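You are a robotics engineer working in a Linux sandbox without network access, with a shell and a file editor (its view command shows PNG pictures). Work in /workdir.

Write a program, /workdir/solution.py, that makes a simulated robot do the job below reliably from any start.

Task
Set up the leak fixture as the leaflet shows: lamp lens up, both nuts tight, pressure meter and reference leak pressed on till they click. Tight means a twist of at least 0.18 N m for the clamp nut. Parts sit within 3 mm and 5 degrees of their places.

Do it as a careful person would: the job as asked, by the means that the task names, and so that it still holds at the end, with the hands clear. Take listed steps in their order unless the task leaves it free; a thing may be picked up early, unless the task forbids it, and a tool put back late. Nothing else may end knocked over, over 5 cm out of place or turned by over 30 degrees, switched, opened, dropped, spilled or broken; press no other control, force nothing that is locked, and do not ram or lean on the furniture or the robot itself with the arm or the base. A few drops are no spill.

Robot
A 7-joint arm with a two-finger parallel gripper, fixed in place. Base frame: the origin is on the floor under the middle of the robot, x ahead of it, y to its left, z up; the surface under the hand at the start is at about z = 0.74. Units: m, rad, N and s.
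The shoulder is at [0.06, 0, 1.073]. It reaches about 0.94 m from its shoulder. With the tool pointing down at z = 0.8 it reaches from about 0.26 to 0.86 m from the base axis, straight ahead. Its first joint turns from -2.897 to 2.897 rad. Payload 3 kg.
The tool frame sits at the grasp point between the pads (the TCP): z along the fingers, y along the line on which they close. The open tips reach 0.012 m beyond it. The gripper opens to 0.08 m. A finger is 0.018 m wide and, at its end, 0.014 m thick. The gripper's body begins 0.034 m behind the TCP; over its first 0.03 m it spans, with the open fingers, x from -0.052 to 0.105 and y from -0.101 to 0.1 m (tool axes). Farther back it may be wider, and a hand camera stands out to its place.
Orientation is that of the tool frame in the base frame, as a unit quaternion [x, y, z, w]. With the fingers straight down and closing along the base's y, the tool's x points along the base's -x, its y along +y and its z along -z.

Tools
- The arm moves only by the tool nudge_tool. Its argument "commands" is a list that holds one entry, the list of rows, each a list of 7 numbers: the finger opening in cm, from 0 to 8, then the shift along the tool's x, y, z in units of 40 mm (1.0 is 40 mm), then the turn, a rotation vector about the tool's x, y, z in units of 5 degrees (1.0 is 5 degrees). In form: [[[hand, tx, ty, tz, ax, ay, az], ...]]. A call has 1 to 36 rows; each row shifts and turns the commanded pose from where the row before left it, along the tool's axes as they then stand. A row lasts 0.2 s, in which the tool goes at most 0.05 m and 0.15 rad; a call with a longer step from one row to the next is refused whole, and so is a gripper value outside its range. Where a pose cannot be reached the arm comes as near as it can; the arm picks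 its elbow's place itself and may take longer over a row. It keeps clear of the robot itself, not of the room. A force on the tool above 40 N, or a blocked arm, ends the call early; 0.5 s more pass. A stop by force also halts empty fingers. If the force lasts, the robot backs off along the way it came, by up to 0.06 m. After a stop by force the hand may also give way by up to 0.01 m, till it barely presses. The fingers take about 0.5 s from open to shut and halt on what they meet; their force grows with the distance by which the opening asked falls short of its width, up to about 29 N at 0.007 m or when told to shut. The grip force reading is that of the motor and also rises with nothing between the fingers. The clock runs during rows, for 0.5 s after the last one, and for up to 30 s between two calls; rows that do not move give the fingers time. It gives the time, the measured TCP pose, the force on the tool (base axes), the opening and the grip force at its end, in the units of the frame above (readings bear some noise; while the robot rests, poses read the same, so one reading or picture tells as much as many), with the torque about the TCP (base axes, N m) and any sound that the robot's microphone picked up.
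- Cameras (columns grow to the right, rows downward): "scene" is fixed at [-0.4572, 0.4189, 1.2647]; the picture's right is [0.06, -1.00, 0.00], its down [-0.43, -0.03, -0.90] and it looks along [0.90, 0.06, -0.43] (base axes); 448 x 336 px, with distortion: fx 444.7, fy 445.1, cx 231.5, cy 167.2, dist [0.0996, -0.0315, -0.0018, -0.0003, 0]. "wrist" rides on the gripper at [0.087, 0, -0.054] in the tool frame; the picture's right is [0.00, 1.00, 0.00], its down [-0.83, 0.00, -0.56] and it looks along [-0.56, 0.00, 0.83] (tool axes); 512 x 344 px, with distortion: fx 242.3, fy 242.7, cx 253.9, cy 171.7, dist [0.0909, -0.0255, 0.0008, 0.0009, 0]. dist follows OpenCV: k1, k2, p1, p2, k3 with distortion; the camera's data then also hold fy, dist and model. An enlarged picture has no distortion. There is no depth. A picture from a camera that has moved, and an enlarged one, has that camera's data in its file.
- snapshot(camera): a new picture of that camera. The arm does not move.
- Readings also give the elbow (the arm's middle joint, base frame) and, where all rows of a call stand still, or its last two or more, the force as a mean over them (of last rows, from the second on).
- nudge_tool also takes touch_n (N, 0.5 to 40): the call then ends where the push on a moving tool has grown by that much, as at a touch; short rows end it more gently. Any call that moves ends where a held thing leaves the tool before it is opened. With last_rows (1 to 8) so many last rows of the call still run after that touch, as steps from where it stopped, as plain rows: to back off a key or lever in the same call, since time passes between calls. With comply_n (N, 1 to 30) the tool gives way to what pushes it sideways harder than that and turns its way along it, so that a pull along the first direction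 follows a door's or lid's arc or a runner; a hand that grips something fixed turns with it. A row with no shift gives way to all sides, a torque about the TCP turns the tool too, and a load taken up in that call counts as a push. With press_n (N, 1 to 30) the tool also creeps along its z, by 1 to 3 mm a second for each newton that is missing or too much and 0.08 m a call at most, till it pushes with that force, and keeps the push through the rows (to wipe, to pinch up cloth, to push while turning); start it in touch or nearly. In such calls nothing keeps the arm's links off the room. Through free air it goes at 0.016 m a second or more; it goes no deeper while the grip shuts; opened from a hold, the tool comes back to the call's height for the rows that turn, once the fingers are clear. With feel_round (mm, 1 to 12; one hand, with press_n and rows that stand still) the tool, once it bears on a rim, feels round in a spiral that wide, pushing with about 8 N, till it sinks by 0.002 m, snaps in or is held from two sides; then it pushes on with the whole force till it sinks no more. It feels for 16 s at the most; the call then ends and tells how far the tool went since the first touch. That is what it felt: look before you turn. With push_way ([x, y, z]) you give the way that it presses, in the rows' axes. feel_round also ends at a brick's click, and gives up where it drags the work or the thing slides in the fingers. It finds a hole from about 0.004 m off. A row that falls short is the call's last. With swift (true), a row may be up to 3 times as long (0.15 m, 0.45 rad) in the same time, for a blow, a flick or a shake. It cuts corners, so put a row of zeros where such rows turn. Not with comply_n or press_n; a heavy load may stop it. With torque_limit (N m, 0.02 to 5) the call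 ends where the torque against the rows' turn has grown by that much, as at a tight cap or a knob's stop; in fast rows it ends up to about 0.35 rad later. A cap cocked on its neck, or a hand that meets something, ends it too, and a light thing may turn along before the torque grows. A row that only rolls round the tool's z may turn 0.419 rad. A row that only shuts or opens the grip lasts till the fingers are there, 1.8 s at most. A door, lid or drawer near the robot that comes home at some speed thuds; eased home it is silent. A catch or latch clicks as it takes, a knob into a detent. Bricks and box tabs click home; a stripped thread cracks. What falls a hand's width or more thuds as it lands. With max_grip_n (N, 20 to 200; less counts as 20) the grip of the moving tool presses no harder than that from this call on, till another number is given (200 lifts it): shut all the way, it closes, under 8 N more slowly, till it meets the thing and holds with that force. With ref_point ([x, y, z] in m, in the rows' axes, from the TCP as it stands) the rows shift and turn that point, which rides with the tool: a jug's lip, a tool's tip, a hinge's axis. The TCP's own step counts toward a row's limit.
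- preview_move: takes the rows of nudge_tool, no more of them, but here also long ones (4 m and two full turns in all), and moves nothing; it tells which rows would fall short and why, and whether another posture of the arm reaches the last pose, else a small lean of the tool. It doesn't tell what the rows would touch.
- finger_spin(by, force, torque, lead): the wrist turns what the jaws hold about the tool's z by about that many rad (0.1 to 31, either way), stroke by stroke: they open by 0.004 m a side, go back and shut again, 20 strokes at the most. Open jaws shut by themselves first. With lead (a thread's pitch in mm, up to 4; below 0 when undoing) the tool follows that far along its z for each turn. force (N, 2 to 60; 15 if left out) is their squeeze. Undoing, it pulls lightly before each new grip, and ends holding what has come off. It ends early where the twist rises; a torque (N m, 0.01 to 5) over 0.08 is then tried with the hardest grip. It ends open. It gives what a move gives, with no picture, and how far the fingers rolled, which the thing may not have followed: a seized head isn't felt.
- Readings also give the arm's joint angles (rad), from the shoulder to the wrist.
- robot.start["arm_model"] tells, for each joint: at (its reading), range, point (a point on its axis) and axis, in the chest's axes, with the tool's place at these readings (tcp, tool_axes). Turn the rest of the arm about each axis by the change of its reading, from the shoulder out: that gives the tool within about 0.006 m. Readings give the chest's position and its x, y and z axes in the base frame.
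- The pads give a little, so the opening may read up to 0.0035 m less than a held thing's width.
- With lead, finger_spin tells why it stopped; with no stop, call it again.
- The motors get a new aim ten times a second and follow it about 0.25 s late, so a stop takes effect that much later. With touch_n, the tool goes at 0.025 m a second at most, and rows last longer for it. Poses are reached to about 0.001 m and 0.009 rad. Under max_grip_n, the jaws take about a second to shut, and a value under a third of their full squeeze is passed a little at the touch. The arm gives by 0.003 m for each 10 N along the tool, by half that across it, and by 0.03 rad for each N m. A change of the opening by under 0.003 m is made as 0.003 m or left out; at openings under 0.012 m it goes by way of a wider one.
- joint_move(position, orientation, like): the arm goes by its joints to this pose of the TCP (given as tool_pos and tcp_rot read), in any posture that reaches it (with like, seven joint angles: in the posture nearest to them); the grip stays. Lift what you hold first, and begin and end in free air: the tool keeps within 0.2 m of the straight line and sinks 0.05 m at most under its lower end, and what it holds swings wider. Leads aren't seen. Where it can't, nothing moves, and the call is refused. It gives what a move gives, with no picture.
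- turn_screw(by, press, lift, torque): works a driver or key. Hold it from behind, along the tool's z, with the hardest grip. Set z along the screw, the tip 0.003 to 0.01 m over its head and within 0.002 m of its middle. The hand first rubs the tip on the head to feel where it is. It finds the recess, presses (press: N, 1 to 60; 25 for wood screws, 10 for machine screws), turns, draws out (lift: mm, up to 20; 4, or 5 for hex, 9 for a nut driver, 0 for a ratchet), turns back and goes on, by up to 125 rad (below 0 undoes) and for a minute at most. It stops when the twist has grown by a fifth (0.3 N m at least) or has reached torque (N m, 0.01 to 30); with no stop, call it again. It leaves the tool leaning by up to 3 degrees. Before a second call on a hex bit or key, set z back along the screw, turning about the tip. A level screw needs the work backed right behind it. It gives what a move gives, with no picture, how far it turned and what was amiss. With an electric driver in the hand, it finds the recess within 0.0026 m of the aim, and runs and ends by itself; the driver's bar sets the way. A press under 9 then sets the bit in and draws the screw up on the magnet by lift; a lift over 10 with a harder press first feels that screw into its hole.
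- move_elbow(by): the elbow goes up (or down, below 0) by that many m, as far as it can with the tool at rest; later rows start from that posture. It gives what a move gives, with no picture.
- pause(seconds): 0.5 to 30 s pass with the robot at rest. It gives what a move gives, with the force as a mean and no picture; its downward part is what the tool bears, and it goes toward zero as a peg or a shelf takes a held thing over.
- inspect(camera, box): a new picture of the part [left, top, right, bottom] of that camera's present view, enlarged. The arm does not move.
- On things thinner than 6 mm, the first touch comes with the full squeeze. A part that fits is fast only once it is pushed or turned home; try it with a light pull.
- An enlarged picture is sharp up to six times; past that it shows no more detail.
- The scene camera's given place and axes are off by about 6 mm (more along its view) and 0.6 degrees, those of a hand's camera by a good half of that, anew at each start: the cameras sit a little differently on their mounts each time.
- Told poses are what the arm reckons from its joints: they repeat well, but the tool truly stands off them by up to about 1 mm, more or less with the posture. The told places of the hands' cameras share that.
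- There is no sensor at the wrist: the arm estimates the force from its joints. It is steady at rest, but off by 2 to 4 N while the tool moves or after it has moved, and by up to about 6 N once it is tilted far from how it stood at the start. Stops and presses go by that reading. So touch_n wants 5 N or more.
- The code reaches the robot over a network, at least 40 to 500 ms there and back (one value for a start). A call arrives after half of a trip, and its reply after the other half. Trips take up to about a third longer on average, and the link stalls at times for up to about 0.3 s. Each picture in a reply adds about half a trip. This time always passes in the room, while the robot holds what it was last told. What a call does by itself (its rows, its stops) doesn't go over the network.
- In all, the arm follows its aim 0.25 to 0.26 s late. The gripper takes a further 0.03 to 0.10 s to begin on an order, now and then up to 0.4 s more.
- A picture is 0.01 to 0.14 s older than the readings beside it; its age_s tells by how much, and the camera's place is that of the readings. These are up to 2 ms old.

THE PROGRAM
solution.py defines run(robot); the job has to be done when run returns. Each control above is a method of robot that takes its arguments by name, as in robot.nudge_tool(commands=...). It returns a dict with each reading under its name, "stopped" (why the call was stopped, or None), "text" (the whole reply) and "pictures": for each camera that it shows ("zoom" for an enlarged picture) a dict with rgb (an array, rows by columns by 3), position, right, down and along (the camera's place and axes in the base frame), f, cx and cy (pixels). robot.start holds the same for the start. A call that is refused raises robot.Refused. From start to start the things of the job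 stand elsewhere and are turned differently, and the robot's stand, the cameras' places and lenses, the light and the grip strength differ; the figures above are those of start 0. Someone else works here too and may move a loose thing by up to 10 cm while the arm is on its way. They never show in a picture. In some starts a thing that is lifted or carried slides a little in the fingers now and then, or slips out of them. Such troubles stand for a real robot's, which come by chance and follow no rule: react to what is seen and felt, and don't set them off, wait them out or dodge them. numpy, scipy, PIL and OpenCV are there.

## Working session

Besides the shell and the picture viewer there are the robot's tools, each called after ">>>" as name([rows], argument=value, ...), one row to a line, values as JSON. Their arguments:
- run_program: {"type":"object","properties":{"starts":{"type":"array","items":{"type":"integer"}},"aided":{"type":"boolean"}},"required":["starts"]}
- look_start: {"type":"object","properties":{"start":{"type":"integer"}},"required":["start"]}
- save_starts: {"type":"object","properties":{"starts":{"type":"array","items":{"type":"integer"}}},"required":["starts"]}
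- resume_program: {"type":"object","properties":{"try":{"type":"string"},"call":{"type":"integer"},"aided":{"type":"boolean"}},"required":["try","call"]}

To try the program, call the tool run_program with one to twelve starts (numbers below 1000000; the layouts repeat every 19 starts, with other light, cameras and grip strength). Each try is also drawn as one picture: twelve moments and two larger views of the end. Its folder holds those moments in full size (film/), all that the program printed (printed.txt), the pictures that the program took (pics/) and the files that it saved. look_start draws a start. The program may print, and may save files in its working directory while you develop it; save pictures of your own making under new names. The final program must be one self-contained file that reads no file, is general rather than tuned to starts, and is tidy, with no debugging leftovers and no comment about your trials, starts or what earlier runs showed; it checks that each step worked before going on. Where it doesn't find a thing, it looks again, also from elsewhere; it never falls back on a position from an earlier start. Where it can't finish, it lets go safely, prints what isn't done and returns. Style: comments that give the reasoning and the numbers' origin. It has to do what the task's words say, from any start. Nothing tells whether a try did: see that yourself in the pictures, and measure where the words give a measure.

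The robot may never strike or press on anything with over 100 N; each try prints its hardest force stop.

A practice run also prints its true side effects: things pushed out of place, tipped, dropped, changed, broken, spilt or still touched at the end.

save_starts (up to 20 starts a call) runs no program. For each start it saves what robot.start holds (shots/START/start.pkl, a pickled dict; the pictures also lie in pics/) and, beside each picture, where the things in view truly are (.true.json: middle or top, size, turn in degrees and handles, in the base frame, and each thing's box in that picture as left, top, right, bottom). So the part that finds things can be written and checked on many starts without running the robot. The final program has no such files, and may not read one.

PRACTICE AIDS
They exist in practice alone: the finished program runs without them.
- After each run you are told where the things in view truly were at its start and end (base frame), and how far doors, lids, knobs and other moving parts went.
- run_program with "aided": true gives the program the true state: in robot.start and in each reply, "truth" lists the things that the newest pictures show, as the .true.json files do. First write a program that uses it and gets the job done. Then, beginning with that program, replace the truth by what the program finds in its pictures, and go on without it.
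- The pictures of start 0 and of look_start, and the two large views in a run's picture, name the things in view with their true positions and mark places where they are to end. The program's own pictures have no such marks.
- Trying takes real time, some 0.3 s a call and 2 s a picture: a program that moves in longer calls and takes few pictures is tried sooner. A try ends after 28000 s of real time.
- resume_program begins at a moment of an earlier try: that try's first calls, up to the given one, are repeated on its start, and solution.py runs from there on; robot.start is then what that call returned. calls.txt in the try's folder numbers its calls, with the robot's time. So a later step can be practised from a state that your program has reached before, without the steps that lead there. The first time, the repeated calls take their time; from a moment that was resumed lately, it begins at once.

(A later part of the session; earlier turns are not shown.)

>>> run_program(starts=[12])

```text
start 12: the program ran to its end; ended at 41 s after 31 calls; force stops 0; side effects: none; picture: runs/007_start12/film.png
truly, at the start (base frame, m): nylon nest middle [0.237, 0.509, 0.758], turned -103.0 degrees; seal ring middle [0.303, 0.826, 0.755], turned 138.0 degrees; deck lamp middle [0.416, 0.324, 0.757], turned 111.0 degrees; test bell middle [0.332, 0.619, 0.755], turned 64.0 degrees; clamp bar middle [0.672, 0.335, 0.747], turned 130.0 degrees; pressure meter middle [0.754, 0.398, 0.759], turned 131.0 degrees; reference leak middle [0.699, 0.512, 0.751], turned -12.0 degrees; clamp nut middle [0.627, 0.282, 0.75], turned 141.0 degrees; clamp nut middle [0.688, 0.436, 0.75], turned 68.0 degrees
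truly, at the end (base frame, m): nylon nest middle [0.237, 0.509, 0.758], turned -103.0 degrees; seal ring middle [0.303, 0.826, 0.755], turned 138.0 degrees; deck lamp middle [0.416, 0.324, 0.757], turned 111.0 degrees; test bell middle [0.332, 0.619, 0.755], turned 64.0 degrees; clamp bar middle [0.672, 0.335, 0.747], turned 130.0 degrees; pressure meter middle [0.754, 0.398, 0.759], turned 131.0 degrees; reference leak middle [0.699, 0.512, 0.751], turned -12.0 degrees; clamp nut middle [0.627, 0.282, 0.75], turned 141.0 degrees; clamp nut middle [0.688, 0.436, 0.75], turned 68.0 degrees; leaflet middle [0.696, 0.775, 0.873], turned -51.0 degrees
mid 43.288043478260875
True [ 0.737  0.29   0.021  1.573 -0.005  1.489  0.003]
fixture [510.7 501.1 740.8   0.    0.  -44.6] 48.049354186902434 674.0631727487009
   0 5.9 [-0.02 -0.22 -0.49  0.29 -0.    0.02] [506.84 506.26 740.9    0.     0.   -44.06] 0.76
   1 7.8 [ 0.04 -0.2  -0.19  0.25  0.03  0.05] [506.77 506.23 740.87   0.     0.   -44.06] 0.77
   2 9.8 [ 0.06 -0.2  -0.07  0.23  0.03  0.06] [506.76 506.2  740.92   0.     0.   -44.07] 0.76
True [ 0.768  0.079  0.065  2.515 -0.045  0.113  0.037] [ 0.83859378  0.07770443 -0.00042026  2.51457181 -0.00660129  0.11347854  0.00591113] [ 0.12 -0.17  0.29  0.17  0.02  0.1 ]
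   0 15.8 [-0.53 -0.29  0.06 -0.09 -0.18  0.05] [506.74 501.78 741.71   0.     0.   -44.46] 0.96
   1 17.7 [-0.56 -0.29  0.06 -0.09 -0.19  0.03] [506.73 501.78 741.64   0.     0.   -44.47] 0.96
   2 19.7 [-0.54 -0.25  0.06 -0.08 -0.19  0.03] [506.73 501.79 741.64   0.     0.   -44.47] 0.96
True [ 0.951  0.398 -0.089  1.778  0.038  0.965  1.23 ] [ 0.87259249  0.39757048 -0.00004827  1.77475764  0.0000195   0.97099022  1.25523968] [-0.48 -0.01  0.07 -0.04 -0.22  0.02]
   0 25.1 [-0.09 -0.42  0.36  0.18 -0.04 -0.02] [509.92 503.89 741.45   0.     0.   -44.43] 0.81
   1 27.1 [-0.02 -0.38  0.25  0.18 -0.05  0.01] [509.92 503.81 741.53   0.     0.   -44.45] 0.8
   2 29.0 [-0.09 -0.46  0.24  0.18 -0.05  0.01] [510.01 503.81 741.47   0.     0.   -44.44] 0.8
True [ 0.763  0.574  0.098  1.463 -0.056  1.281  0.031] [ 0.84002318  0.57444955 -0.00013415  1.45952197 -0.00166206  1.28260166  0.00131697] [ 0.24 -0.84  0.54  0.18  0.    0.04]
   0 34.8 [ 0.2   0.63 -0.01 -0.19  0.22  0.19] [507.58 507.68 740.12   0.     0.   -44.56] 0.92
   1 36.8 [ 0.14  0.68 -0.01 -0.19  0.22  0.21] [507.52 507.62 740.06   0.     0.   -44.54] 0.91
   2 38.7 [ 0.14  0.69  0.09 -0.2   0.22  0.21] [507.5  507.62 739.96   0.     0.   -44.54] 0.91
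True [ 0.52   0.429  0.323  1.752 -0.162  0.99  -1.328] [ 0.80578556  0.40869954 -0.00005637  1.75821963 -0.0008477   0.97299456 -1.42908147] [ 0.7   0.51  0.12 -0.31  0.15  0.22]
CAL [-2.7  -3.21  1.26 -0.15  1.09 -0.05] [506.45 504.65 738.81   0.     0.   -43.95] 0.7 [ 86.9   -0.1  -53.14 -26.82 -26.8   87.06]
[-3.57  0.54 -0.21  0.    0.    0.42] 0.92
[-0.22  0.06  0.27  0.    0.    0.08] 0.96
[ 0.28  0.1  -0.17  0.    0.   -0.07] 0.84
[-0.6  -0.12 -1.04  0.    0.    0.01] 0.91
```

```bash
cd /workdir && ls -R src && wc -l src/* && cat src/a_geom.py src/b_shapes.py
```

```text
src:
a_geom.py
b_shapes.py
c_fit.py
d_find.py
e_arm.py
z_survey.py
   69 src/a_geom.py
  141 src/b_shapes.py
  142 src/c_fit.py
   49 src/d_find.py
  154 src/e_arm.py
   33 src/z_survey.py
  588 total
import itertools

import cv2
import numpy as np
from scipy.ndimage import gaussian_filter1d
from scipy.spatial.transform import Rotation

# ---------------------------------------------------------------------------
# Geometry. Lengths are millimetres and angles degrees throughout; the robot's
# metres are converted where they come in and go out. Poses are 4 x 4 matrices.
# ---------------------------------------------------------------------------

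UP = np.array([0.0, 0.0, 1.0])


def shift(x=0.0, y=0.0, z=0.0):
    pose = np.eye(4)
    pose[:3, 3] = x, y, z
    return pose


def turn(x=0.0, y=0.0, z=0.0):
    """The pose of a rotation vector."""
    pose = np.eye(4)
    pose[:3, :3] = Rotation.from_rotvec([x, y, z], degrees=True).as_matrix()
    return pose


def step(six):
    """The pose of three shifts and a rotation vector."""
    return shift(*six[:3]) @ turn(*six[3:])


def six_of(pose):
    return np.r_[pose[:3, 3], Rotation.from_matrix(pose[:3, :3]).as_rotvec(degrees=True)]


def inv(pose):
    return np.linalg.inv(pose)


def apply(pose, points):
    return np.asarray(points, float) @ pose[:3, :3].T + pose[:3, 3]


def unit(vectors):
    return vectors / np.maximum(np.linalg.norm(vectors, axis=-1, keepdims=True), 1e-9)


def bearing(vector):
    return np.degrees(np.arctan2(vector[1], vector[0]))


def heading(angle):
    return np.array([np.cos(np.radians(angle)), np.sin(np.radians(angle)), 0.0])


def wrap(angle, period=360.0):
    return (angle + period / 2) % period - period / 2


def tilt_of(pose):
    """How far the z axis of a pose leans from upright."""
    return np.degrees(np.arccos(np.clip(pose[2, 2], -1, 1)))


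def gap(a, b):
    """The level distance between two poses."""
    return np.linalg.norm(a[:2, 3] - b[:2, 3])


# ---------------------------------------------------------------------------
# Outlines. Each thing is described by the edges that a camera at `eye` (in the
# thing's own frame, z up from its foot) sees of it. An edge is a table with one
# row per point: place, tangent, outward direction, and the mix of red, green
# and blue that falls off outward across it. All sizes are measured on enlarged
# pictures from the calibrated hand camera, to about 0.2 mm.
# ---------------------------------------------------------------------------

LIGHT = np.array([0.33, 0.33, 0.33])
DARK = -LIGHT
RED = np.array([0.5, -0.5, 0.0])
BLUE = np.array([-0.5, 0.0, 0.5])
ORANGE = np.array([0.6, -0.3, -0.3])
YELLOW = np.array([0.4, 0.2, -0.6])
EITHER = np.zeros(3)  # any change of colour: the ground behind the edge varies

POST_X, STUD_TOP, BAR_SEAT = 70.0, 112.3, 80.6
PLATE_TOP, DOWEL_TOP = 20.0, 37.6
PORT_X, PORT_Y, PORT_TOP, NIPPLE_TOP = 80.0, -52.0, 28.0, 42.0
NEST_DECK, NEST_TOP, NEST_FLOOR = 25.4, 37.0, 14.0
RING_HEIGHT, REST_HEIGHT = 4.6, 13.4


def edge(points, tangents, outward, colour):
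    return np.hstack(np.broadcast_arrays(points, tangents, outward, colour))


def rim(radius, z, colour, eye, half=None, at=(0.0, 0.0), count=40):
    """A level circle, or its half that is 'near' to the eye or 'far' from it."""
    angles = np.linspace(0, 2 * np.pi, count, endpoint=False)
    outward = np.stack([np.cos(angles), np.sin(angles), 0 * angles], 1)
    points = radius * outward + [*at, z]
    rows = edge(points, np.cross(UP, outward), outward, colour)
    if half is None:
        return rows
    facing = np.sum(outward * unit((eye - points) * [1, 1, 0]), 1)
    return rows[facing > 0.15 if half == 'near' else facing < -0.15]


def line(a, b, outward, colour, count):
    a, b = np.array(a, float), np.array(b, float)
    return edge(a + np.linspace(0.07, 0.93, count)[:, None] * (b - a), unit(b - a), outward, colour)


def flanks(radius, low, high, colour, eye, at=(0.0, 0.0), count=8):
    """The two straight sides of a cylinder's silhouette."""
    toward = eye[:2] - at
    spread = np.degrees(np.arccos(min(radius / np.linalg.norm(toward), 1.0)))
    sides = [heading(bearing(toward) + way * spread) for way in (1, -1)]
    return np.vstack([line(radius * s + [*at, low], radius * s + [*at, high], s, colour, count) for s in sides])


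def drum(radius, low, high, colour, eye, at=(0.0, 0.0), count=40):
    """The two round ends of a cylinder's silhouette."""
    return np.vstack([rim(radius, low, colour, eye, 'near' if eye[2] > low else 'far', at, count),
                      rim(radius, high, colour, eye, 'far' if eye[2] > high else 'near', at, count)])


def block(x0, x1, y0, y1, low, high, colour, eye, spacing=6.0):
    """The level edges of a block's silhouette, and the top edges of the sides that face the eye."""
    corners = np.array([[x0, y0, 0], [x1, y0, 0], [x1, y1, 0], [x0, y1, 0]], float)
    rows = []
    for a, b in zip(corners, np.roll(corners, -1, 0)):
        outward = np.cross(unit(b - a), UP)
        count = max(5, int(np.linalg.norm(b - a) / spacing))
        facing = unit(eye - (a + b) / 2) @ outward
        z = UP * (low if facing > 0 else high)
        rows.append(line(a + z, b + z, outward, colour, count))
        if facing > 0.3:
            rows.append(line(a + UP * high, b + UP * high, outward, EITHER, count // 2))
    return np.vstack(rows)


def fixture_outline(eye):
    """Origin under the centre hole, x from the blue port to the red one, y toward the leaflet."""
    rows = [rim(2.85, PLATE_TOP, DARK, eye, count=12)]
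    for side, colour in ((1, RED), (-1, BLUE)):
        rows += [drum(4.7, 20.6, 23.6, DARK, eye, at, 20) for at in ((side * 38, -66), (side * 100, 34))]
        rows.append(drum(10.63, 20.8, 27.35, colour, eye, (side * PORT_X, PORT_Y), 28))
    for a, b, outward in (((110, -77.7), (110, 44.1), (1, 0, 0)), ((-110, -77.7), (-110, 44.1), (-1, 0, 0)),
                          ((-110, -77.7), (110, -77.7), (0, -1, 0)), ((-110, 44.1), (110, 44.1), (0, 1, 0))):
        if (eye - [*a, 0]) @ outward < 0:  # only the far edges stand clean against the mat
            rows.append(line([*a, PLATE_TOP], [*b, PLATE_TOP], outward, LIGHT, 14))
    return np.vstack(rows)


def nest_outline(eye):
    return np.vstack([block(-44, 44, -29, 29, 0.5, NEST_DECK, EITHER, eye), rim(21.9, 35.5, DARK, eye)]
                     + [rim(3.6, NEST_DECK, DARK, eye, at=(x, 0), count=16) for x in (-35, 35)])


def ring_outline(eye):
    return np.vstack([drum(29.4, 0.3, RING_HEIGHT, ORANGE, eye, count=48),
                      rim(25.4, RING_HEIGHT, -ORANGE, eye, 'near', count=48),
                      rim(25.4, 0.3, -ORANGE, eye, 'far', count=48)])


def lamp_outline(eye):
    return np.vstack([drum(20.8, 0.4, 33.6, EITHER, eye, count=28), rim(16.4, 32.8, LIGHT, eye, 'far'),
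                      rim(16.4, 34.1, LIGHT, eye, 'near'), rim(5.0, 33.6, YELLOW, eye, count=20)])


def bell_outline(eye):
    return np.vstack([drum(29.05, 3.4, 24.6, EITHER, eye, count=56), flanks(29.05, 4, 24, EITHER, eye, count=4),
                      rim(11.9, 29.1, EITHER, eye, 'far')])


def bar_outline(eye):
    return np.vstack([block(-85.9, 85.9, -12, 12, 0.4, 13.9, BLUE, eye)]
                     + [rim(5.75, 13.9, DARK, eye, at=(x, 0), count=24) for x in (-POST_X, POST_X)])


def nut_outline(eye):
    """18 teeth between radii 14.6 and 15.9 on a boss 5.8 high, and the bore."""
    corners = [(15.9, 14.6)[k % 2] * heading(10 * k) for k in range(37)]
    rows = [rim(4.3, 20.0, DARK, eye, count=32)]
    for a, b in zip(corners, corners[1:]):
        middle = (a + b) / 2
        facing = unit(middle) @ unit((eye - middle) * [1, 1, 0])
        if abs(facing) > 0.35:
            z = 5.8 if facing > 0 else 19.6
            rows.append(edge((middle + UP * z)[None], unit(b - a), np.cross(unit(b - a), UP), YELLOW))
    return np.vstack(rows)


def meter_outline(eye):
    """The white dial and its black hub, and the blue foot where the head doesn't hide it."""
    foot = np.vstack([rim(11.0, 0.3, BLUE, eye, 'near'), flanks(11.0, 1, 21, BLUE, eye, count=10)])
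    toward = eye - foot[:, :3]
    at_head = foot[:, :3] + toward * ((22 - foot[:, 2:3]) / toward[:, 2:3])
    return np.vstack([rim(17.2, 39.0, LIGHT, eye, count=48), rim(1.8, 39.4, DARK, eye, count=12),
                      foot[np.linalg.norm(at_head[:, :2], axis=1) > 20]])


def leak_outline(eye):
    """z runs from the socket's mouth to the brass tip."""
    return np.vstack([flanks(11.0, 1, 18, RED, eye, count=10), flanks(10.5, 20, 39, RED, eye, count=10),
                      rim(10.7, 0.3, RED, eye, 'near' if eye[2] > 0 else 'far'),
                      rim(10.1, 39.7, RED, eye, 'far' if eye[2] > 40 else 'near')])
```

```bash
cd /workdir && cat src/c_fit.py src/d_find.py
```

```text
# ---------------------------------------------------------------------------
# Pictures, and fitting outlines to them.
# ---------------------------------------------------------------------------

def finger_boxes(narrow, wide):
    """The room that the fingers take between two openings, as pairs of corners in the tool frame."""
    boxes = []
    for side in (1, -1):
        boxes.append([[-9, side * narrow / 2, -7], [9, side * (wide / 2 + 14.5), 12]])
        boxes.append([[-11, side * (narrow / 2 + 9), -36], [11, side * (wide / 2 + 26), -7]])
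    return np.sort(np.array(boxes, float), axis=1)


def box_corners(box):
    return np.array(list(itertools.product(*np.transpose(box))), float)


def camera_pose(data):
    pose = shift(*(1000 * np.array(data['position'])))
    pose[:3, :3] = Rotation.from_matrix(np.stack([data['right'], data['down'], data['along']], 1)).as_matrix()
    return pose


class Picture:
    """An enlarged picture: those have no distortion, so a pinhole describes them."""

    def __init__(self, data, tool=None, opening=None):
        self.rgb = data['rgb'].astype(np.float32)
        self.f, self.centre = data['f'], np.array([data['cx'], data['cy']])
        self.told = self.camera = camera_pose(data)
        self.tool, self.opening = tool, opening
        self.clear = np.ones(self.rgb.shape[:2], np.uint8)

    def correct(self, mount, margin):
        """Allow for how the camera truly sits on its mount, and blank out the fingers."""
        self.camera = self.told @ mount
        self.clear[:] = 1
        for low, high in finger_boxes(self.opening, self.opening):
            corners = self.project(apply(self.tool, box_corners([low - margin, high + margin])))
            cv2.fillConvexPoly(self.clear, cv2.convexHull(np.round(corners).astype(np.int32)), 0)

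    def pixels(self, local):
        return local[..., :2] / np.maximum(local[..., 2:], 1.0) * self.f + self.centre

    def project(self, points):
        return self.pixels(apply(inv(self.camera), points))

    def on_level(self, pixels, z):
        """Where the rays through these pixels meet a level plane."""
        flat = (np.asarray(pixels, float) - self.centre) / self.f
        rays = np.concatenate([flat, np.ones(flat.shape[:-1] + (1,))], -1) @ self.camera[:3, :3].T
        return self.camera[:3, 3] + rays * (z - self.camera[2, 3]) / np.minimum(rays[..., 2:], -1e-3)

    def shows(self, pixels, border=3):
        rows, columns = self.clear.shape
        u, v = np.moveaxis(np.round(np.clip(pixels, -1, 1e4)).astype(int), -1, 0)
        inside = (u >= border) & (u < columns - border) & (v >= border) & (v < rows - border)
        return inside & (self.clear[v.clip(0, rows - 1), u.clip(0, columns - 1)] > 0)

    def edges(self, outline, view, reach):
        """Look across each point of an outline, up to `reach` mm, for the picture's edge.

        `view` is the thing's pose in the camera's frame. Gives the points in view, their
        pixels, normals and offsets to the edge, whether there is one, and pixels per mm.
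        """
        rows = outline(inv(view)[:3, 3])
        rows = rows[self.shows(self.pixels(apply(view, rows[:, :3])))]
        if not len(rows):
            return None
        points, tangents, outward, colour = np.split(rows, 4, axis=1)
        local = apply(view, points)
        scale = self.f / np.median(local[:, 2])
        pixels = self.pixels(local)
        along = unit(self.pixels(apply(view, points + 0.1 * tangents)) - pixels)
        normals = along[:, ::-1] * [1, -1]
        normals *= np.sign(np.sum(normals * (self.pixels(apply(view, points + 0.1 * outward)) - pixels), 1))[:, None]
        span = max(reach * scale, 1.5)
        offsets = np.arange(-np.ceil(span) - 3, np.ceil(span) + 3.1, 0.5)
        grid = (pixels[:, None, None] + offsets[:, None, None] * normals[:, None, None]
                + np.array([-1.0, 0.0, 1.0])[:, None] * along[:, None, None]).astype(np.float32)
        strip = cv2.remap(self.rgb, grid.reshape(len(rows), -1, 2), None, cv2.INTER_CUBIC,
                          borderMode=cv2.BORDER_REPLICATE).reshape(len(rows), -1, 3, 3).mean(2)
        slope = 2 * gaussian_filter1d(strip, 1.5, axis=1, order=1)  # grey levels per pixel
        strength = np.where(colour.any(1)[:, None], -np.einsum('nsc,nc->ns', slope, colour),
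                            np.linalg.norm(slope, axis=2) / np.sqrt(3))
        inner = strength[:, 1:-1]
        peaks = (inner >= strength[:, :-2]) & (inner > strength[:, 2:]) & (np.abs(offsets[1:-1]) <= span)
        peaks &= (inner > 3.0) & self.shows(grid[:, 1:-1, 1], 1)  # grain alone makes slopes of 1 to 2
        merit = np.where(peaks, np.sqrt(np.abs(inner)) * np.exp(-0.5 * (offsets[1:-1] / span) ** 2), 0)
        best, each = np.argmax(merit, 1) + 1, np.arange(len(rows))
        before, at, after = (strength[each, best + k] for k in (-1, 0, 1))
        offset = offsets[best] + 0.25 * (before - after) / np.minimum(before - 2 * at + after, -1e-6)
        return points, pixels, normals, offset, peaks.any(1), scale


def solve(outline, pictures, views, slack, reaches):
    """Find the unknowns that lay an outline on the pictures' edges.

    `views(x)` gives the thing's pose in each camera; `slack` is how far each unknown may
    be from zero. Returns them with the share of the outline that lies on edges.
    """
    slack = np.array(slack, float)
    free = np.flatnonzero(slack)
    x = np.zeros(len(slack))

    def match(reach):
        found = [(k, p.edges(outline, view, reach)) for k, (p, view) in enumerate(zip(pictures, views(x)))]
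        return [(k, *edges) for k, edges in found if edges is not None]

    def misses(matches, x):
        poses = views(x)
        return np.concatenate([(np.sum((pictures[k].pixels(apply(poses[k], points)) - pixels) * normals, 1)
                                - offset)[hit] / scale for k, points, pixels, normals, offset, hit, scale in matches])

    for reach in reaches:
        matches = match(reach)
        if sum(m[5].sum() for m in matches) < 10:
            return x, 0.0
        spread = max(reach / 4, 0.4 / max(m[6] for m in matches))
        miss = misses(matches, x)
        slopes = np.stack([(misses(matches, x + 0.01 * np.eye(len(x))[k]) - miss) / 0.01 for k in free], 1)
        change = np.zeros(len(free))
        for _ in range(5):  # Cauchy weights, so that hidden stretches and foreign edges don't pull
            weight = 1 / (spread ** 2 + (miss + slopes @ change) ** 2) / 4
            change = -np.linalg.solve(slopes.T @ (slopes * weight[:, None]) + np.diag(slack[free] ** -2),
                                      slopes.T @ (miss * weight) + x[free] / slack[free] ** 2)
        x[free] += change
    matches = match(0.6)
    close = [hit & (np.abs(offset) < max(1.0, 0.35 * scale)) for *_, offset, hit, scale in matches]
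    return x, sum(c.sum() for c in close) / max(sum(len(c) for c in close), 30)


def fit(outline, pictures, pose, slack, reach=3.0, about=None):
    """Refine a pose by shifts and turns in the frame `about` (level axes at its origin if left out)."""
    about = shift(*pose[:3, 3]) if about is None else about
    own = inv(about) @ pose
    cameras = [inv(p.camera) @ about for p in pictures]
    reaches = [reach, reach, reach / 2, min(reach / 2, 1.0), 0.6, 0.6]
    x, score = solve(outline, pictures, lambda x: [c @ step(x) @ own for c in cameras], slack, reaches)
    return about @ step(x) @ own, score


# ---------------------------------------------------------------------------
# Finding things by colour.
# ---------------------------------------------------------------------------

def colours(picture):
    """Masks of the colours that tell the things apart; hue is in degrees, the rest from 0 to 1."""
    hue, purity, value = np.moveaxis(cv2.cvtColor(cv2.GaussianBlur(picture.rgb, (0, 0), 0.7) / 255,
                                                  cv2.COLOR_RGB2HSV), -1, 0)
    hue = wrap(hue - 150) + 150  # from -30 to 330, so that red doesn't straddle the ends
    masks = {
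        'mat': (hue > 125) & (hue < 185) & (purity > 0.3),
        'red': (hue < 9) & (purity > 0.5) & (value > 0.2),
        'blue': (hue > 200) & (hue < 240) & (purity > 0.45) & (value > 0.15),
        'grey': (purity < 0.3) & (value > 0.25),
    }
    return {name: mask & (picture.clear > 0) for name, mask in masks.items()}


def blobs(picture, mask, z, least, most):
    """The middles of a mask's patches whose area on the level z lies between these mm^2."""
    _, _, stats, middles = cv2.connectedComponentsWithStats(mask.astype(np.uint8))
    here, right, below = (picture.on_level(middles[1:] + d, z) for d in ([0, 0], [1, 0], [0, 1]))
    area = stats[1:, cv2.CC_STAT_AREA] * np.linalg.norm(np.cross(right - here, below - here), axis=1)
    return here[(area > least) & (area < most)]


def share(picture, mask, points):
    """The share of these points that show the mask's colour."""
    pixels = picture.project(points)
    u, v = np.round(pixels[picture.shows(pixels, 1)]).astype(int).T
    return mask[v, u].sum() / len(points)


def spot_fixture(picture, table):
    """A red and a blue disc, 160 mm apart on a grey plate."""
    masks = colours(picture)
    face = np.array([[x, y, PLATE_TOP] for x in range(-100, 101, 20) for y in range(-70, 41, 15)], float)
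    best, best_score = None, 0.5
    for red in blobs(picture, masks['red'], table + 25, 100, 900):
        for blue in blobs(picture, masks['blue'], table + 25, 100, 900):
            if abs(np.linalg.norm(red - blue) - 2 * PORT_X) < 14:
                pose = shift(*((red + blue) / 2 - 25 * UP)) @ turn(z=bearing(red - blue)) @ shift(y=-PORT_Y)
                if share(picture, masks['grey'], apply(pose, face)) > 0.7:
                    pose, score = fit(fixture_outline, [picture], pose, [9, 9, 6, 0, 0, 3], 5.0)
                    if score > best_score:
                        best, best_score = pose, score
    return best
```

```bash
cd /workdir && cat src/e_arm.py src/z_survey.py; cat off.py; cat lib.py; ls runs shots
```

```text
# ---------------------------------------------------------------------------
# The arm.
# ---------------------------------------------------------------------------

FINGERS_DOWN = np.diag([-1.0, 1.0, -1.0, 1.0])


def hand(facing, pitch=0.0):
    """Fingers down, the camera looking toward a bearing; pitch swings the fingers that way and the camera down."""
    return turn(z=facing) @ turn(y=-pitch) @ FINGERS_DOWN


def raised(pose, height):
    return shift(z=height) @ pose


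class Trouble(Exception):
    """A step went wrong in a way that calls for looking again and starting it over."""


class Arm:
    def __init__(self, robot):
        self.robot = robot
        self.read(robot.start)
        self.aim = self.pose  # rows add up on the commanded pose, not on the measured one
        self.jaws = 80.0
        model = robot.start['arm_model']
        self.zero_pose, self.zero_joints = self.pose, np.array(model['at'])
        self.limits = np.array(model['range'])
        self.axes = unit(np.array(model['axis']))
        self.pivots = 1000 * (np.array(model['point']) + robot.start['chest position'])
        self.shoulder = self.pivots[0]
        self.lens = robot.start['pictures']['wrist']
        self.camera = inv(self.pose) @ camera_pose(self.lens)  # as told, in the tool frame
        self.camera_samples = []
        self.mount = np.eye(4)  # from the told camera to the true one
        self.mount_doubt = 5.0

    def read(self, reply):
        self.pose = shift(*(1000 * np.array(reply['tool_pos'])))
        self.pose[:3, :3] = Rotation.from_quat(reply['tcp_rot']).as_matrix()
        self.joints = np.array(reply['joint angles'])
        self.opening = 1000 * reply['opening']
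        self.force = np.array(reply['force'])
        self.reply = reply
        return reply

    # -- kinematics

    def chain(self, joints):
        """The tool's pose, and each joint's pivot and axis, at these joint angles."""
        turns = Rotation.from_rotvec(self.axes * (joints - self.zero_joints)[:, None]).as_matrix()
        pose, pivots, axes = np.eye(4), [], []
        for rotation, pivot, axis in zip(turns, self.pivots, self.axes):
            pivots.append(pose[:3, :3] @ pivot + pose[:3, 3])
            axes.append(pose[:3, :3] @ axis)
            link = np.eye(4)
            link[:3, :3], link[:3, 3] = rotation, pivot - rotation @ pivot
            pose = pose @ link
        return pose @ self.zero_pose, np.array(pivots), np.array(axes)

    def outward(self, point):
        return bearing(point - self.shoulder)

    def radius(self, point):
        return np.linalg.norm((point - self.shoulder)[:2])

    def split(self, pose):
        """A tool pose as position, lean and bearing, the bearing counted the way that the last joint can turn."""
        across = np.cross(-UP, pose[:3, 2])
        lean = unit(across) * np.degrees(np.arctan2(np.linalg.norm(across), -pose[2, 2]))
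        middle = self.outward(pose[:3, 3]) - np.degrees(self.limits[6].mean())
        facing = middle + wrap(bearing(-(turn(*-lean) @ pose)[:3, 0]) - middle)
        return np.r_[pose[:3, 3], lean, facing]

    def posture(self, pose, margin=0.12):
        """Joint angles for a pose with the elbow up, or None if one is within `margin` rad of a limit."""
        out = self.outward(pose[:3, 3])
        joints = np.array([np.radians(out), 0.5, 0.0, 1.7, 0.0, 0.9, np.radians(out - self.split(pose)[6])])
        for _ in range(40):
            tool, pivots, axes = self.chain(joints)
            twist = Rotation.from_matrix(pose[:3, :3] @ tool[:3, :3].T).as_rotvec()
            error = np.r_[pose[:3, 3] - tool[:3, 3], 300 * twist]  # a radian weighs as 300 mm
            if np.linalg.norm(error) < 0.5:
                inside = (joints > self.limits[:, 0] + margin) & (joints < self.limits[:, 1] - margin)
                return joints if inside.all() else None
            slopes = np.hstack([np.cross(axes, tool[:3, 3] - pivots), 300 * axes]).T
            slopes[:, 2] *= 0.3  # spare the third joint, which swings the elbow sideways
            change = slopes.T @ np.linalg.solve(slopes @ slopes.T + 25 * np.eye(6), error)
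            change[2] *= 0.3
            joints = joints + change / max(1.0, np.abs(change).max() / 0.4)
            joints[3] = max(joints[3], 0.7)  # the elbow is straight at 0.47 rad and loses control near there
        return None

    # -- moving

    def between(self, start, goal, shares):
        a, b = self.split(start), self.split(goal)
        return [shift(*v[:3]) @ turn(*v[3:6]) @ hand(v[6]) for v in a + np.outer(shares, b - a)]

    def nudge(self, poses, **options):
        rows, last = [], self.aim
        for pose in poses:
            rows.append([self.jaws / 10, *(six_of(inv(last) @ pose) / [40, 40, 40, 5, 5, 5]).tolist()])
            last = pose
        reply = self.read(self.robot.nudge_tool(commands=[rows], **options))
        error = six_of(inv(last) @ self.pose)
        astray = np.linalg.norm(error[:3]) > 4 or np.linalg.norm(error[3:]) > 2
        self.aim = self.pose if reply['stopped'] or astray else last
        return not reply['stopped'] and not astray

    def move(self, goal, pace=40.0, **options):
        """Go straight, at most `pace` mm a row, easing in and out. True if the tool got there."""
        way = self.split(goal) - self.split(self.aim)
        swing = np.linalg.norm(way[3:6]) + abs(way[6])
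        count = int(np.ceil(1.3 * max(np.linalg.norm(way[:3]) / pace, swing / 8.0, 0.1)))  # 8.6 degrees a row at most
        even = np.arange(1, count + 1) / count
        poses = self.between(self.aim, goal, even - 0.3 * np.sin(2 * np.pi * even) / (2 * np.pi))
        return all(self.nudge(poses[k:k + 36], **options) for k in range(0, count, 36))

    def set_jaws(self, opening, **options):
        self.jaws = float(np.clip(opening, 0, 80))
        self.nudge([self.aim], **options)

    # -- looking

    def viewpoint(self, point, attitude, distance, row=0.35):
        """The tool pose of this attitude from which `point` shows that far down the picture's middle."""
        ray = unit(np.array([0, (row * self.lens['rgb'].shape[0] - self.lens['cy']) / self.lens['f'], 1]))
        return shift(*(point - apply(attitude @ self.camera, distance * ray))) @ attitude

    def look(self, points=None):
        """A picture enlarged round these points, or the whole view. It also tells the tool's pose
        to 0.1 mm, which is finer than the readings do."""
        size = np.array(self.lens['rgb'].shape[1::-1], float)
        middle, half = size / 2, size / 2
        if points is not None:
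            local = apply(inv(self.pose @ self.camera @ self.mount), points)
            flat = local[:, :2] / np.maximum(local[:, 2:], 20.0)
            flat *= 1 + self.lens['dist'][0] * np.minimum(np.sum(flat ** 2, 1, keepdims=True), 1.0)
            pixels = np.clip(flat * self.lens['f'] + [self.lens['cx'], self.lens['cy']], 0, size)
            half = size / 2 * np.clip(np.max(np.ptp(pixels, axis=0) / size), 0.2, 1.0)
            middle = np.clip((pixels.min(0) + pixels.max(0)) / 2, half, size - half)
        box = np.clip(np.round([middle - half, middle + half]), 0, size).astype(int).ravel().tolist()
        data = self.robot.inspect(camera='wrist', box=box)['pictures']['zoom']
        if len(self.camera_samples) < 8:  # the readings' noise averages out of the camera's told place
            self.camera_samples.append(six_of(inv(self.pose) @ camera_pose(data)))
            self.camera = step(np.mean(self.camera_samples, 0))
        self.pose = camera_pose(data) @ inv(self.camera)
        picture = Picture(data, self.pose, self.opening)
        picture.correct(self.mount, self.mount_doubt)
        return picture

import pickle
TABLE=740.0
def run(robot):
    arm=Arm(robot);log={}
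    size=robot.start['pictures']['scene']['rgb'].shape
    scene=Picture(robot.inspect(camera='scene',box=[0,0,size[1],size[0]])['pictures']['zoom'])
    mat=colours(scene)['mat']
    bs=np.arange(-120,121,5)
    w=np.array([share(scene,mat,[arm.shoulder*[1,1,0]+r*heading(b)+UP*TABLE for r in range(450,850,20)]) for b in bs])
    mid=(bs*w).sum()/w.sum();print('mid',mid)
    def station(b):
        att=hand(b,-12);eye=arm.shoulder*[1,1,0]+530*heading(b)+UP*(TABLE+430)
        return shift(*(eye-(att@arm.camera)[:3,3]))@att
    print(arm.move(station(mid)),arm.joints)
    p=arm.look();log['first']=p
    F=spot_fixture(p,TABLE);print('fixture',six_of(F).round(1),arm.outward(F[:3,3]),arm.radius(F[:3,3]))
    plate=apply(F,box_corners([[-120,-88,20],[120,54,20]]));c=apply(F,[0,-17,20]);out=arm.outward(c)
    P=[]
    for az,pitch,d in [(0,25,290),(-70,0,290),(0,-10,290),(80,0,290)]:
        goal=arm.viewpoint(c,hand(out+az,pitch),d);ok=arm.move(goal);P.append(arm.look(plate))
        print(ok,arm.joints,arm.posture(goal),six_of(inv(arm.aim)@arm.pose).round(2))
    x,score=solve(fixture_outline,P,lambda x:[inv(p.told@step(x[:6]))@F@step(x[6:]) for p in P],[4,4,4,.5,.5,.5,10,10,6,0,0,3],[8,6,4,3,2,1,.6,.6])
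    arm.mount=step(x[:6]);arm.mount_doubt=1.5;F=F@step(x[6:]);print('CAL',x[:6].round(2),six_of(F).round(2),round(score,2),six_of(arm.camera).round(2))
    for p in P:
        p.correct(arm.mount,1.5);f,s=fit(fixture_outline,[p],F,[3,3,3,0,0,1],1.);print(six_of(inv(F)@f).round(2),round(s,2))
    S=[];T={}
    for b in (28,0,-28):
        ok=arm.move(station(out+b))
        S.append(arm.look());print(ok,arm.joints)
        for t in robot.pause(seconds=.5)['truth']: T[(t['name'],tuple(t['centre']))]=t
    pk=lambda p:dict(p.__dict__,rgb=p.rgb.astype(np.uint8))
    pickle.dump(dict(F=F,mount=arm.mount,cal=[pk(p) for p in P],survey=[pk(p) for p in S],first=pk(log['first']),truth=list(T.values()),start={k:v for k,v in robot.start.items()}),open('log.pkl','wb'))
import pickle,glob,sys
for f in ['a_geom','b_shapes','c_fit','d_find','e_arm']: exec(open(f'/workdir/src/{f}.py').read())
from lib import tile,save
np.set_printoptions(suppress=True,linewidth=200)
def unpack(d):
    p=Picture.__new__(Picture);p.__dict__.update(d);p.rgb=p.rgb.astype(np.float32);return p
def overlay(p,outline,pose,k=1.5,im=None):
    if im is None:
        im=p.rgb.copy();im[p.clear==0]*=.75;im=cv2.resize(im.astype(np.uint8),None,fx=k,fy=k,interpolation=cv2.INTER_CUBIC)
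    e=p.edges(outline,inv(p.camera)@pose,.6) if outline else None
    if e:
        _,px,n,off,hit,sc=e
        for u,o,h in zip(px,off,hit): cv2.circle(im,tuple(np.round((u+.5)*k-.5).astype(int).tolist()),1,(0,255,0) if h and abs(o)<max(1,.35*sc) else (255,0,255),-1)
    return im
import numpy as np, cv2, pickle, json
from scipy.spatial.transform import Rotation as Rot
def ray(p,uv):
    uv=np.atleast_2d(np.asarray(uv,float))
    K=np.array([[p['f'],0,p['cx']],[0,p.get('fy',p['f']),p['cy']],[0,0,1]])
    d=np.array(p.get('dist',np.zeros(5)),float)
    n=cv2.undistortPoints(uv.reshape(-1,1,2),K,d).reshape(-1,2)
    return n[:,:1]*np.array(p['right'])+n[:,1:]*np.array(p['down'])+np.array(p['along'])
def onz(p,uv,z):
    r=ray(p,uv);o=np.array(p['position']);return o+r*((z-o[2])/r[:,2:])
def proj(p,X):
    X=np.atleast_2d(X)-np.array(p['position'])
    c=np.stack([X@np.array(p['right']),X@np.array(p['down']),X@np.array(p['along'])],1)
    x,y=c[:,0]/c[:,2],c[:,1]/c[:,2]
    k1,k2,p1,p2,k3=p.get('dist',np.zeros(5));r2=x*x+y*y;g=1+k1*r2+k2*r2*r2+k3*r2**3
    return np.stack([p['f']*(x*g+2*p1*x*y+p2*(r2+2*x*x))+p['cx'],p.get('fy',p['f'])*(y*g+p1*(r2+2*y*y)+2*p2*x*y)+p['cy']],1)
def ortho(p,x0,x1,y0,y1,z,res):
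    xs=np.arange(x0,x1,res);ys=np.arange(y1,y0,-res)
    X,Y=np.meshgrid(xs,ys);uv=proj(p,np.stack([X.ravel(),Y.ravel(),np.full(X.size,z)],1)).reshape(X.shape+(2,)).astype(np.float32)
    return cv2.remap(p['rgb'],uv[...,0],uv[...,1],cv2.INTER_LINEAR)
def tile(I,n,size=None):
    if size: I=[cv2.resize(i,size,interpolation=cv2.INTER_AREA if i.shape[1]>size[0] else cv2.INTER_CUBIC) for i in I]
    h=max(i.shape[0] for i in I);w=max(i.shape[1] for i in I)
    I=[cv2.copyMakeBorder(i,0,h-i.shape[0],0,w-i.shape[1],cv2.BORDER_CONSTANT) for i in I]
    while len(I)%n: I.append(I[0]*0)
    return np.vstack([np.hstack(I[k:k+n]) for k in range(0,len(I),n)])
def save(f,rgb): cv2.imwrite(f,np.ascontiguousarray(rgb[...,::-1]))
runs:
002_start9
003_start9
004_start9
005_start9
006_start12
006_start9
007_start12

shots:
0
1
10
11
12
13
14
15
16
17
18
2
3
4
5
6
7
8
9
```

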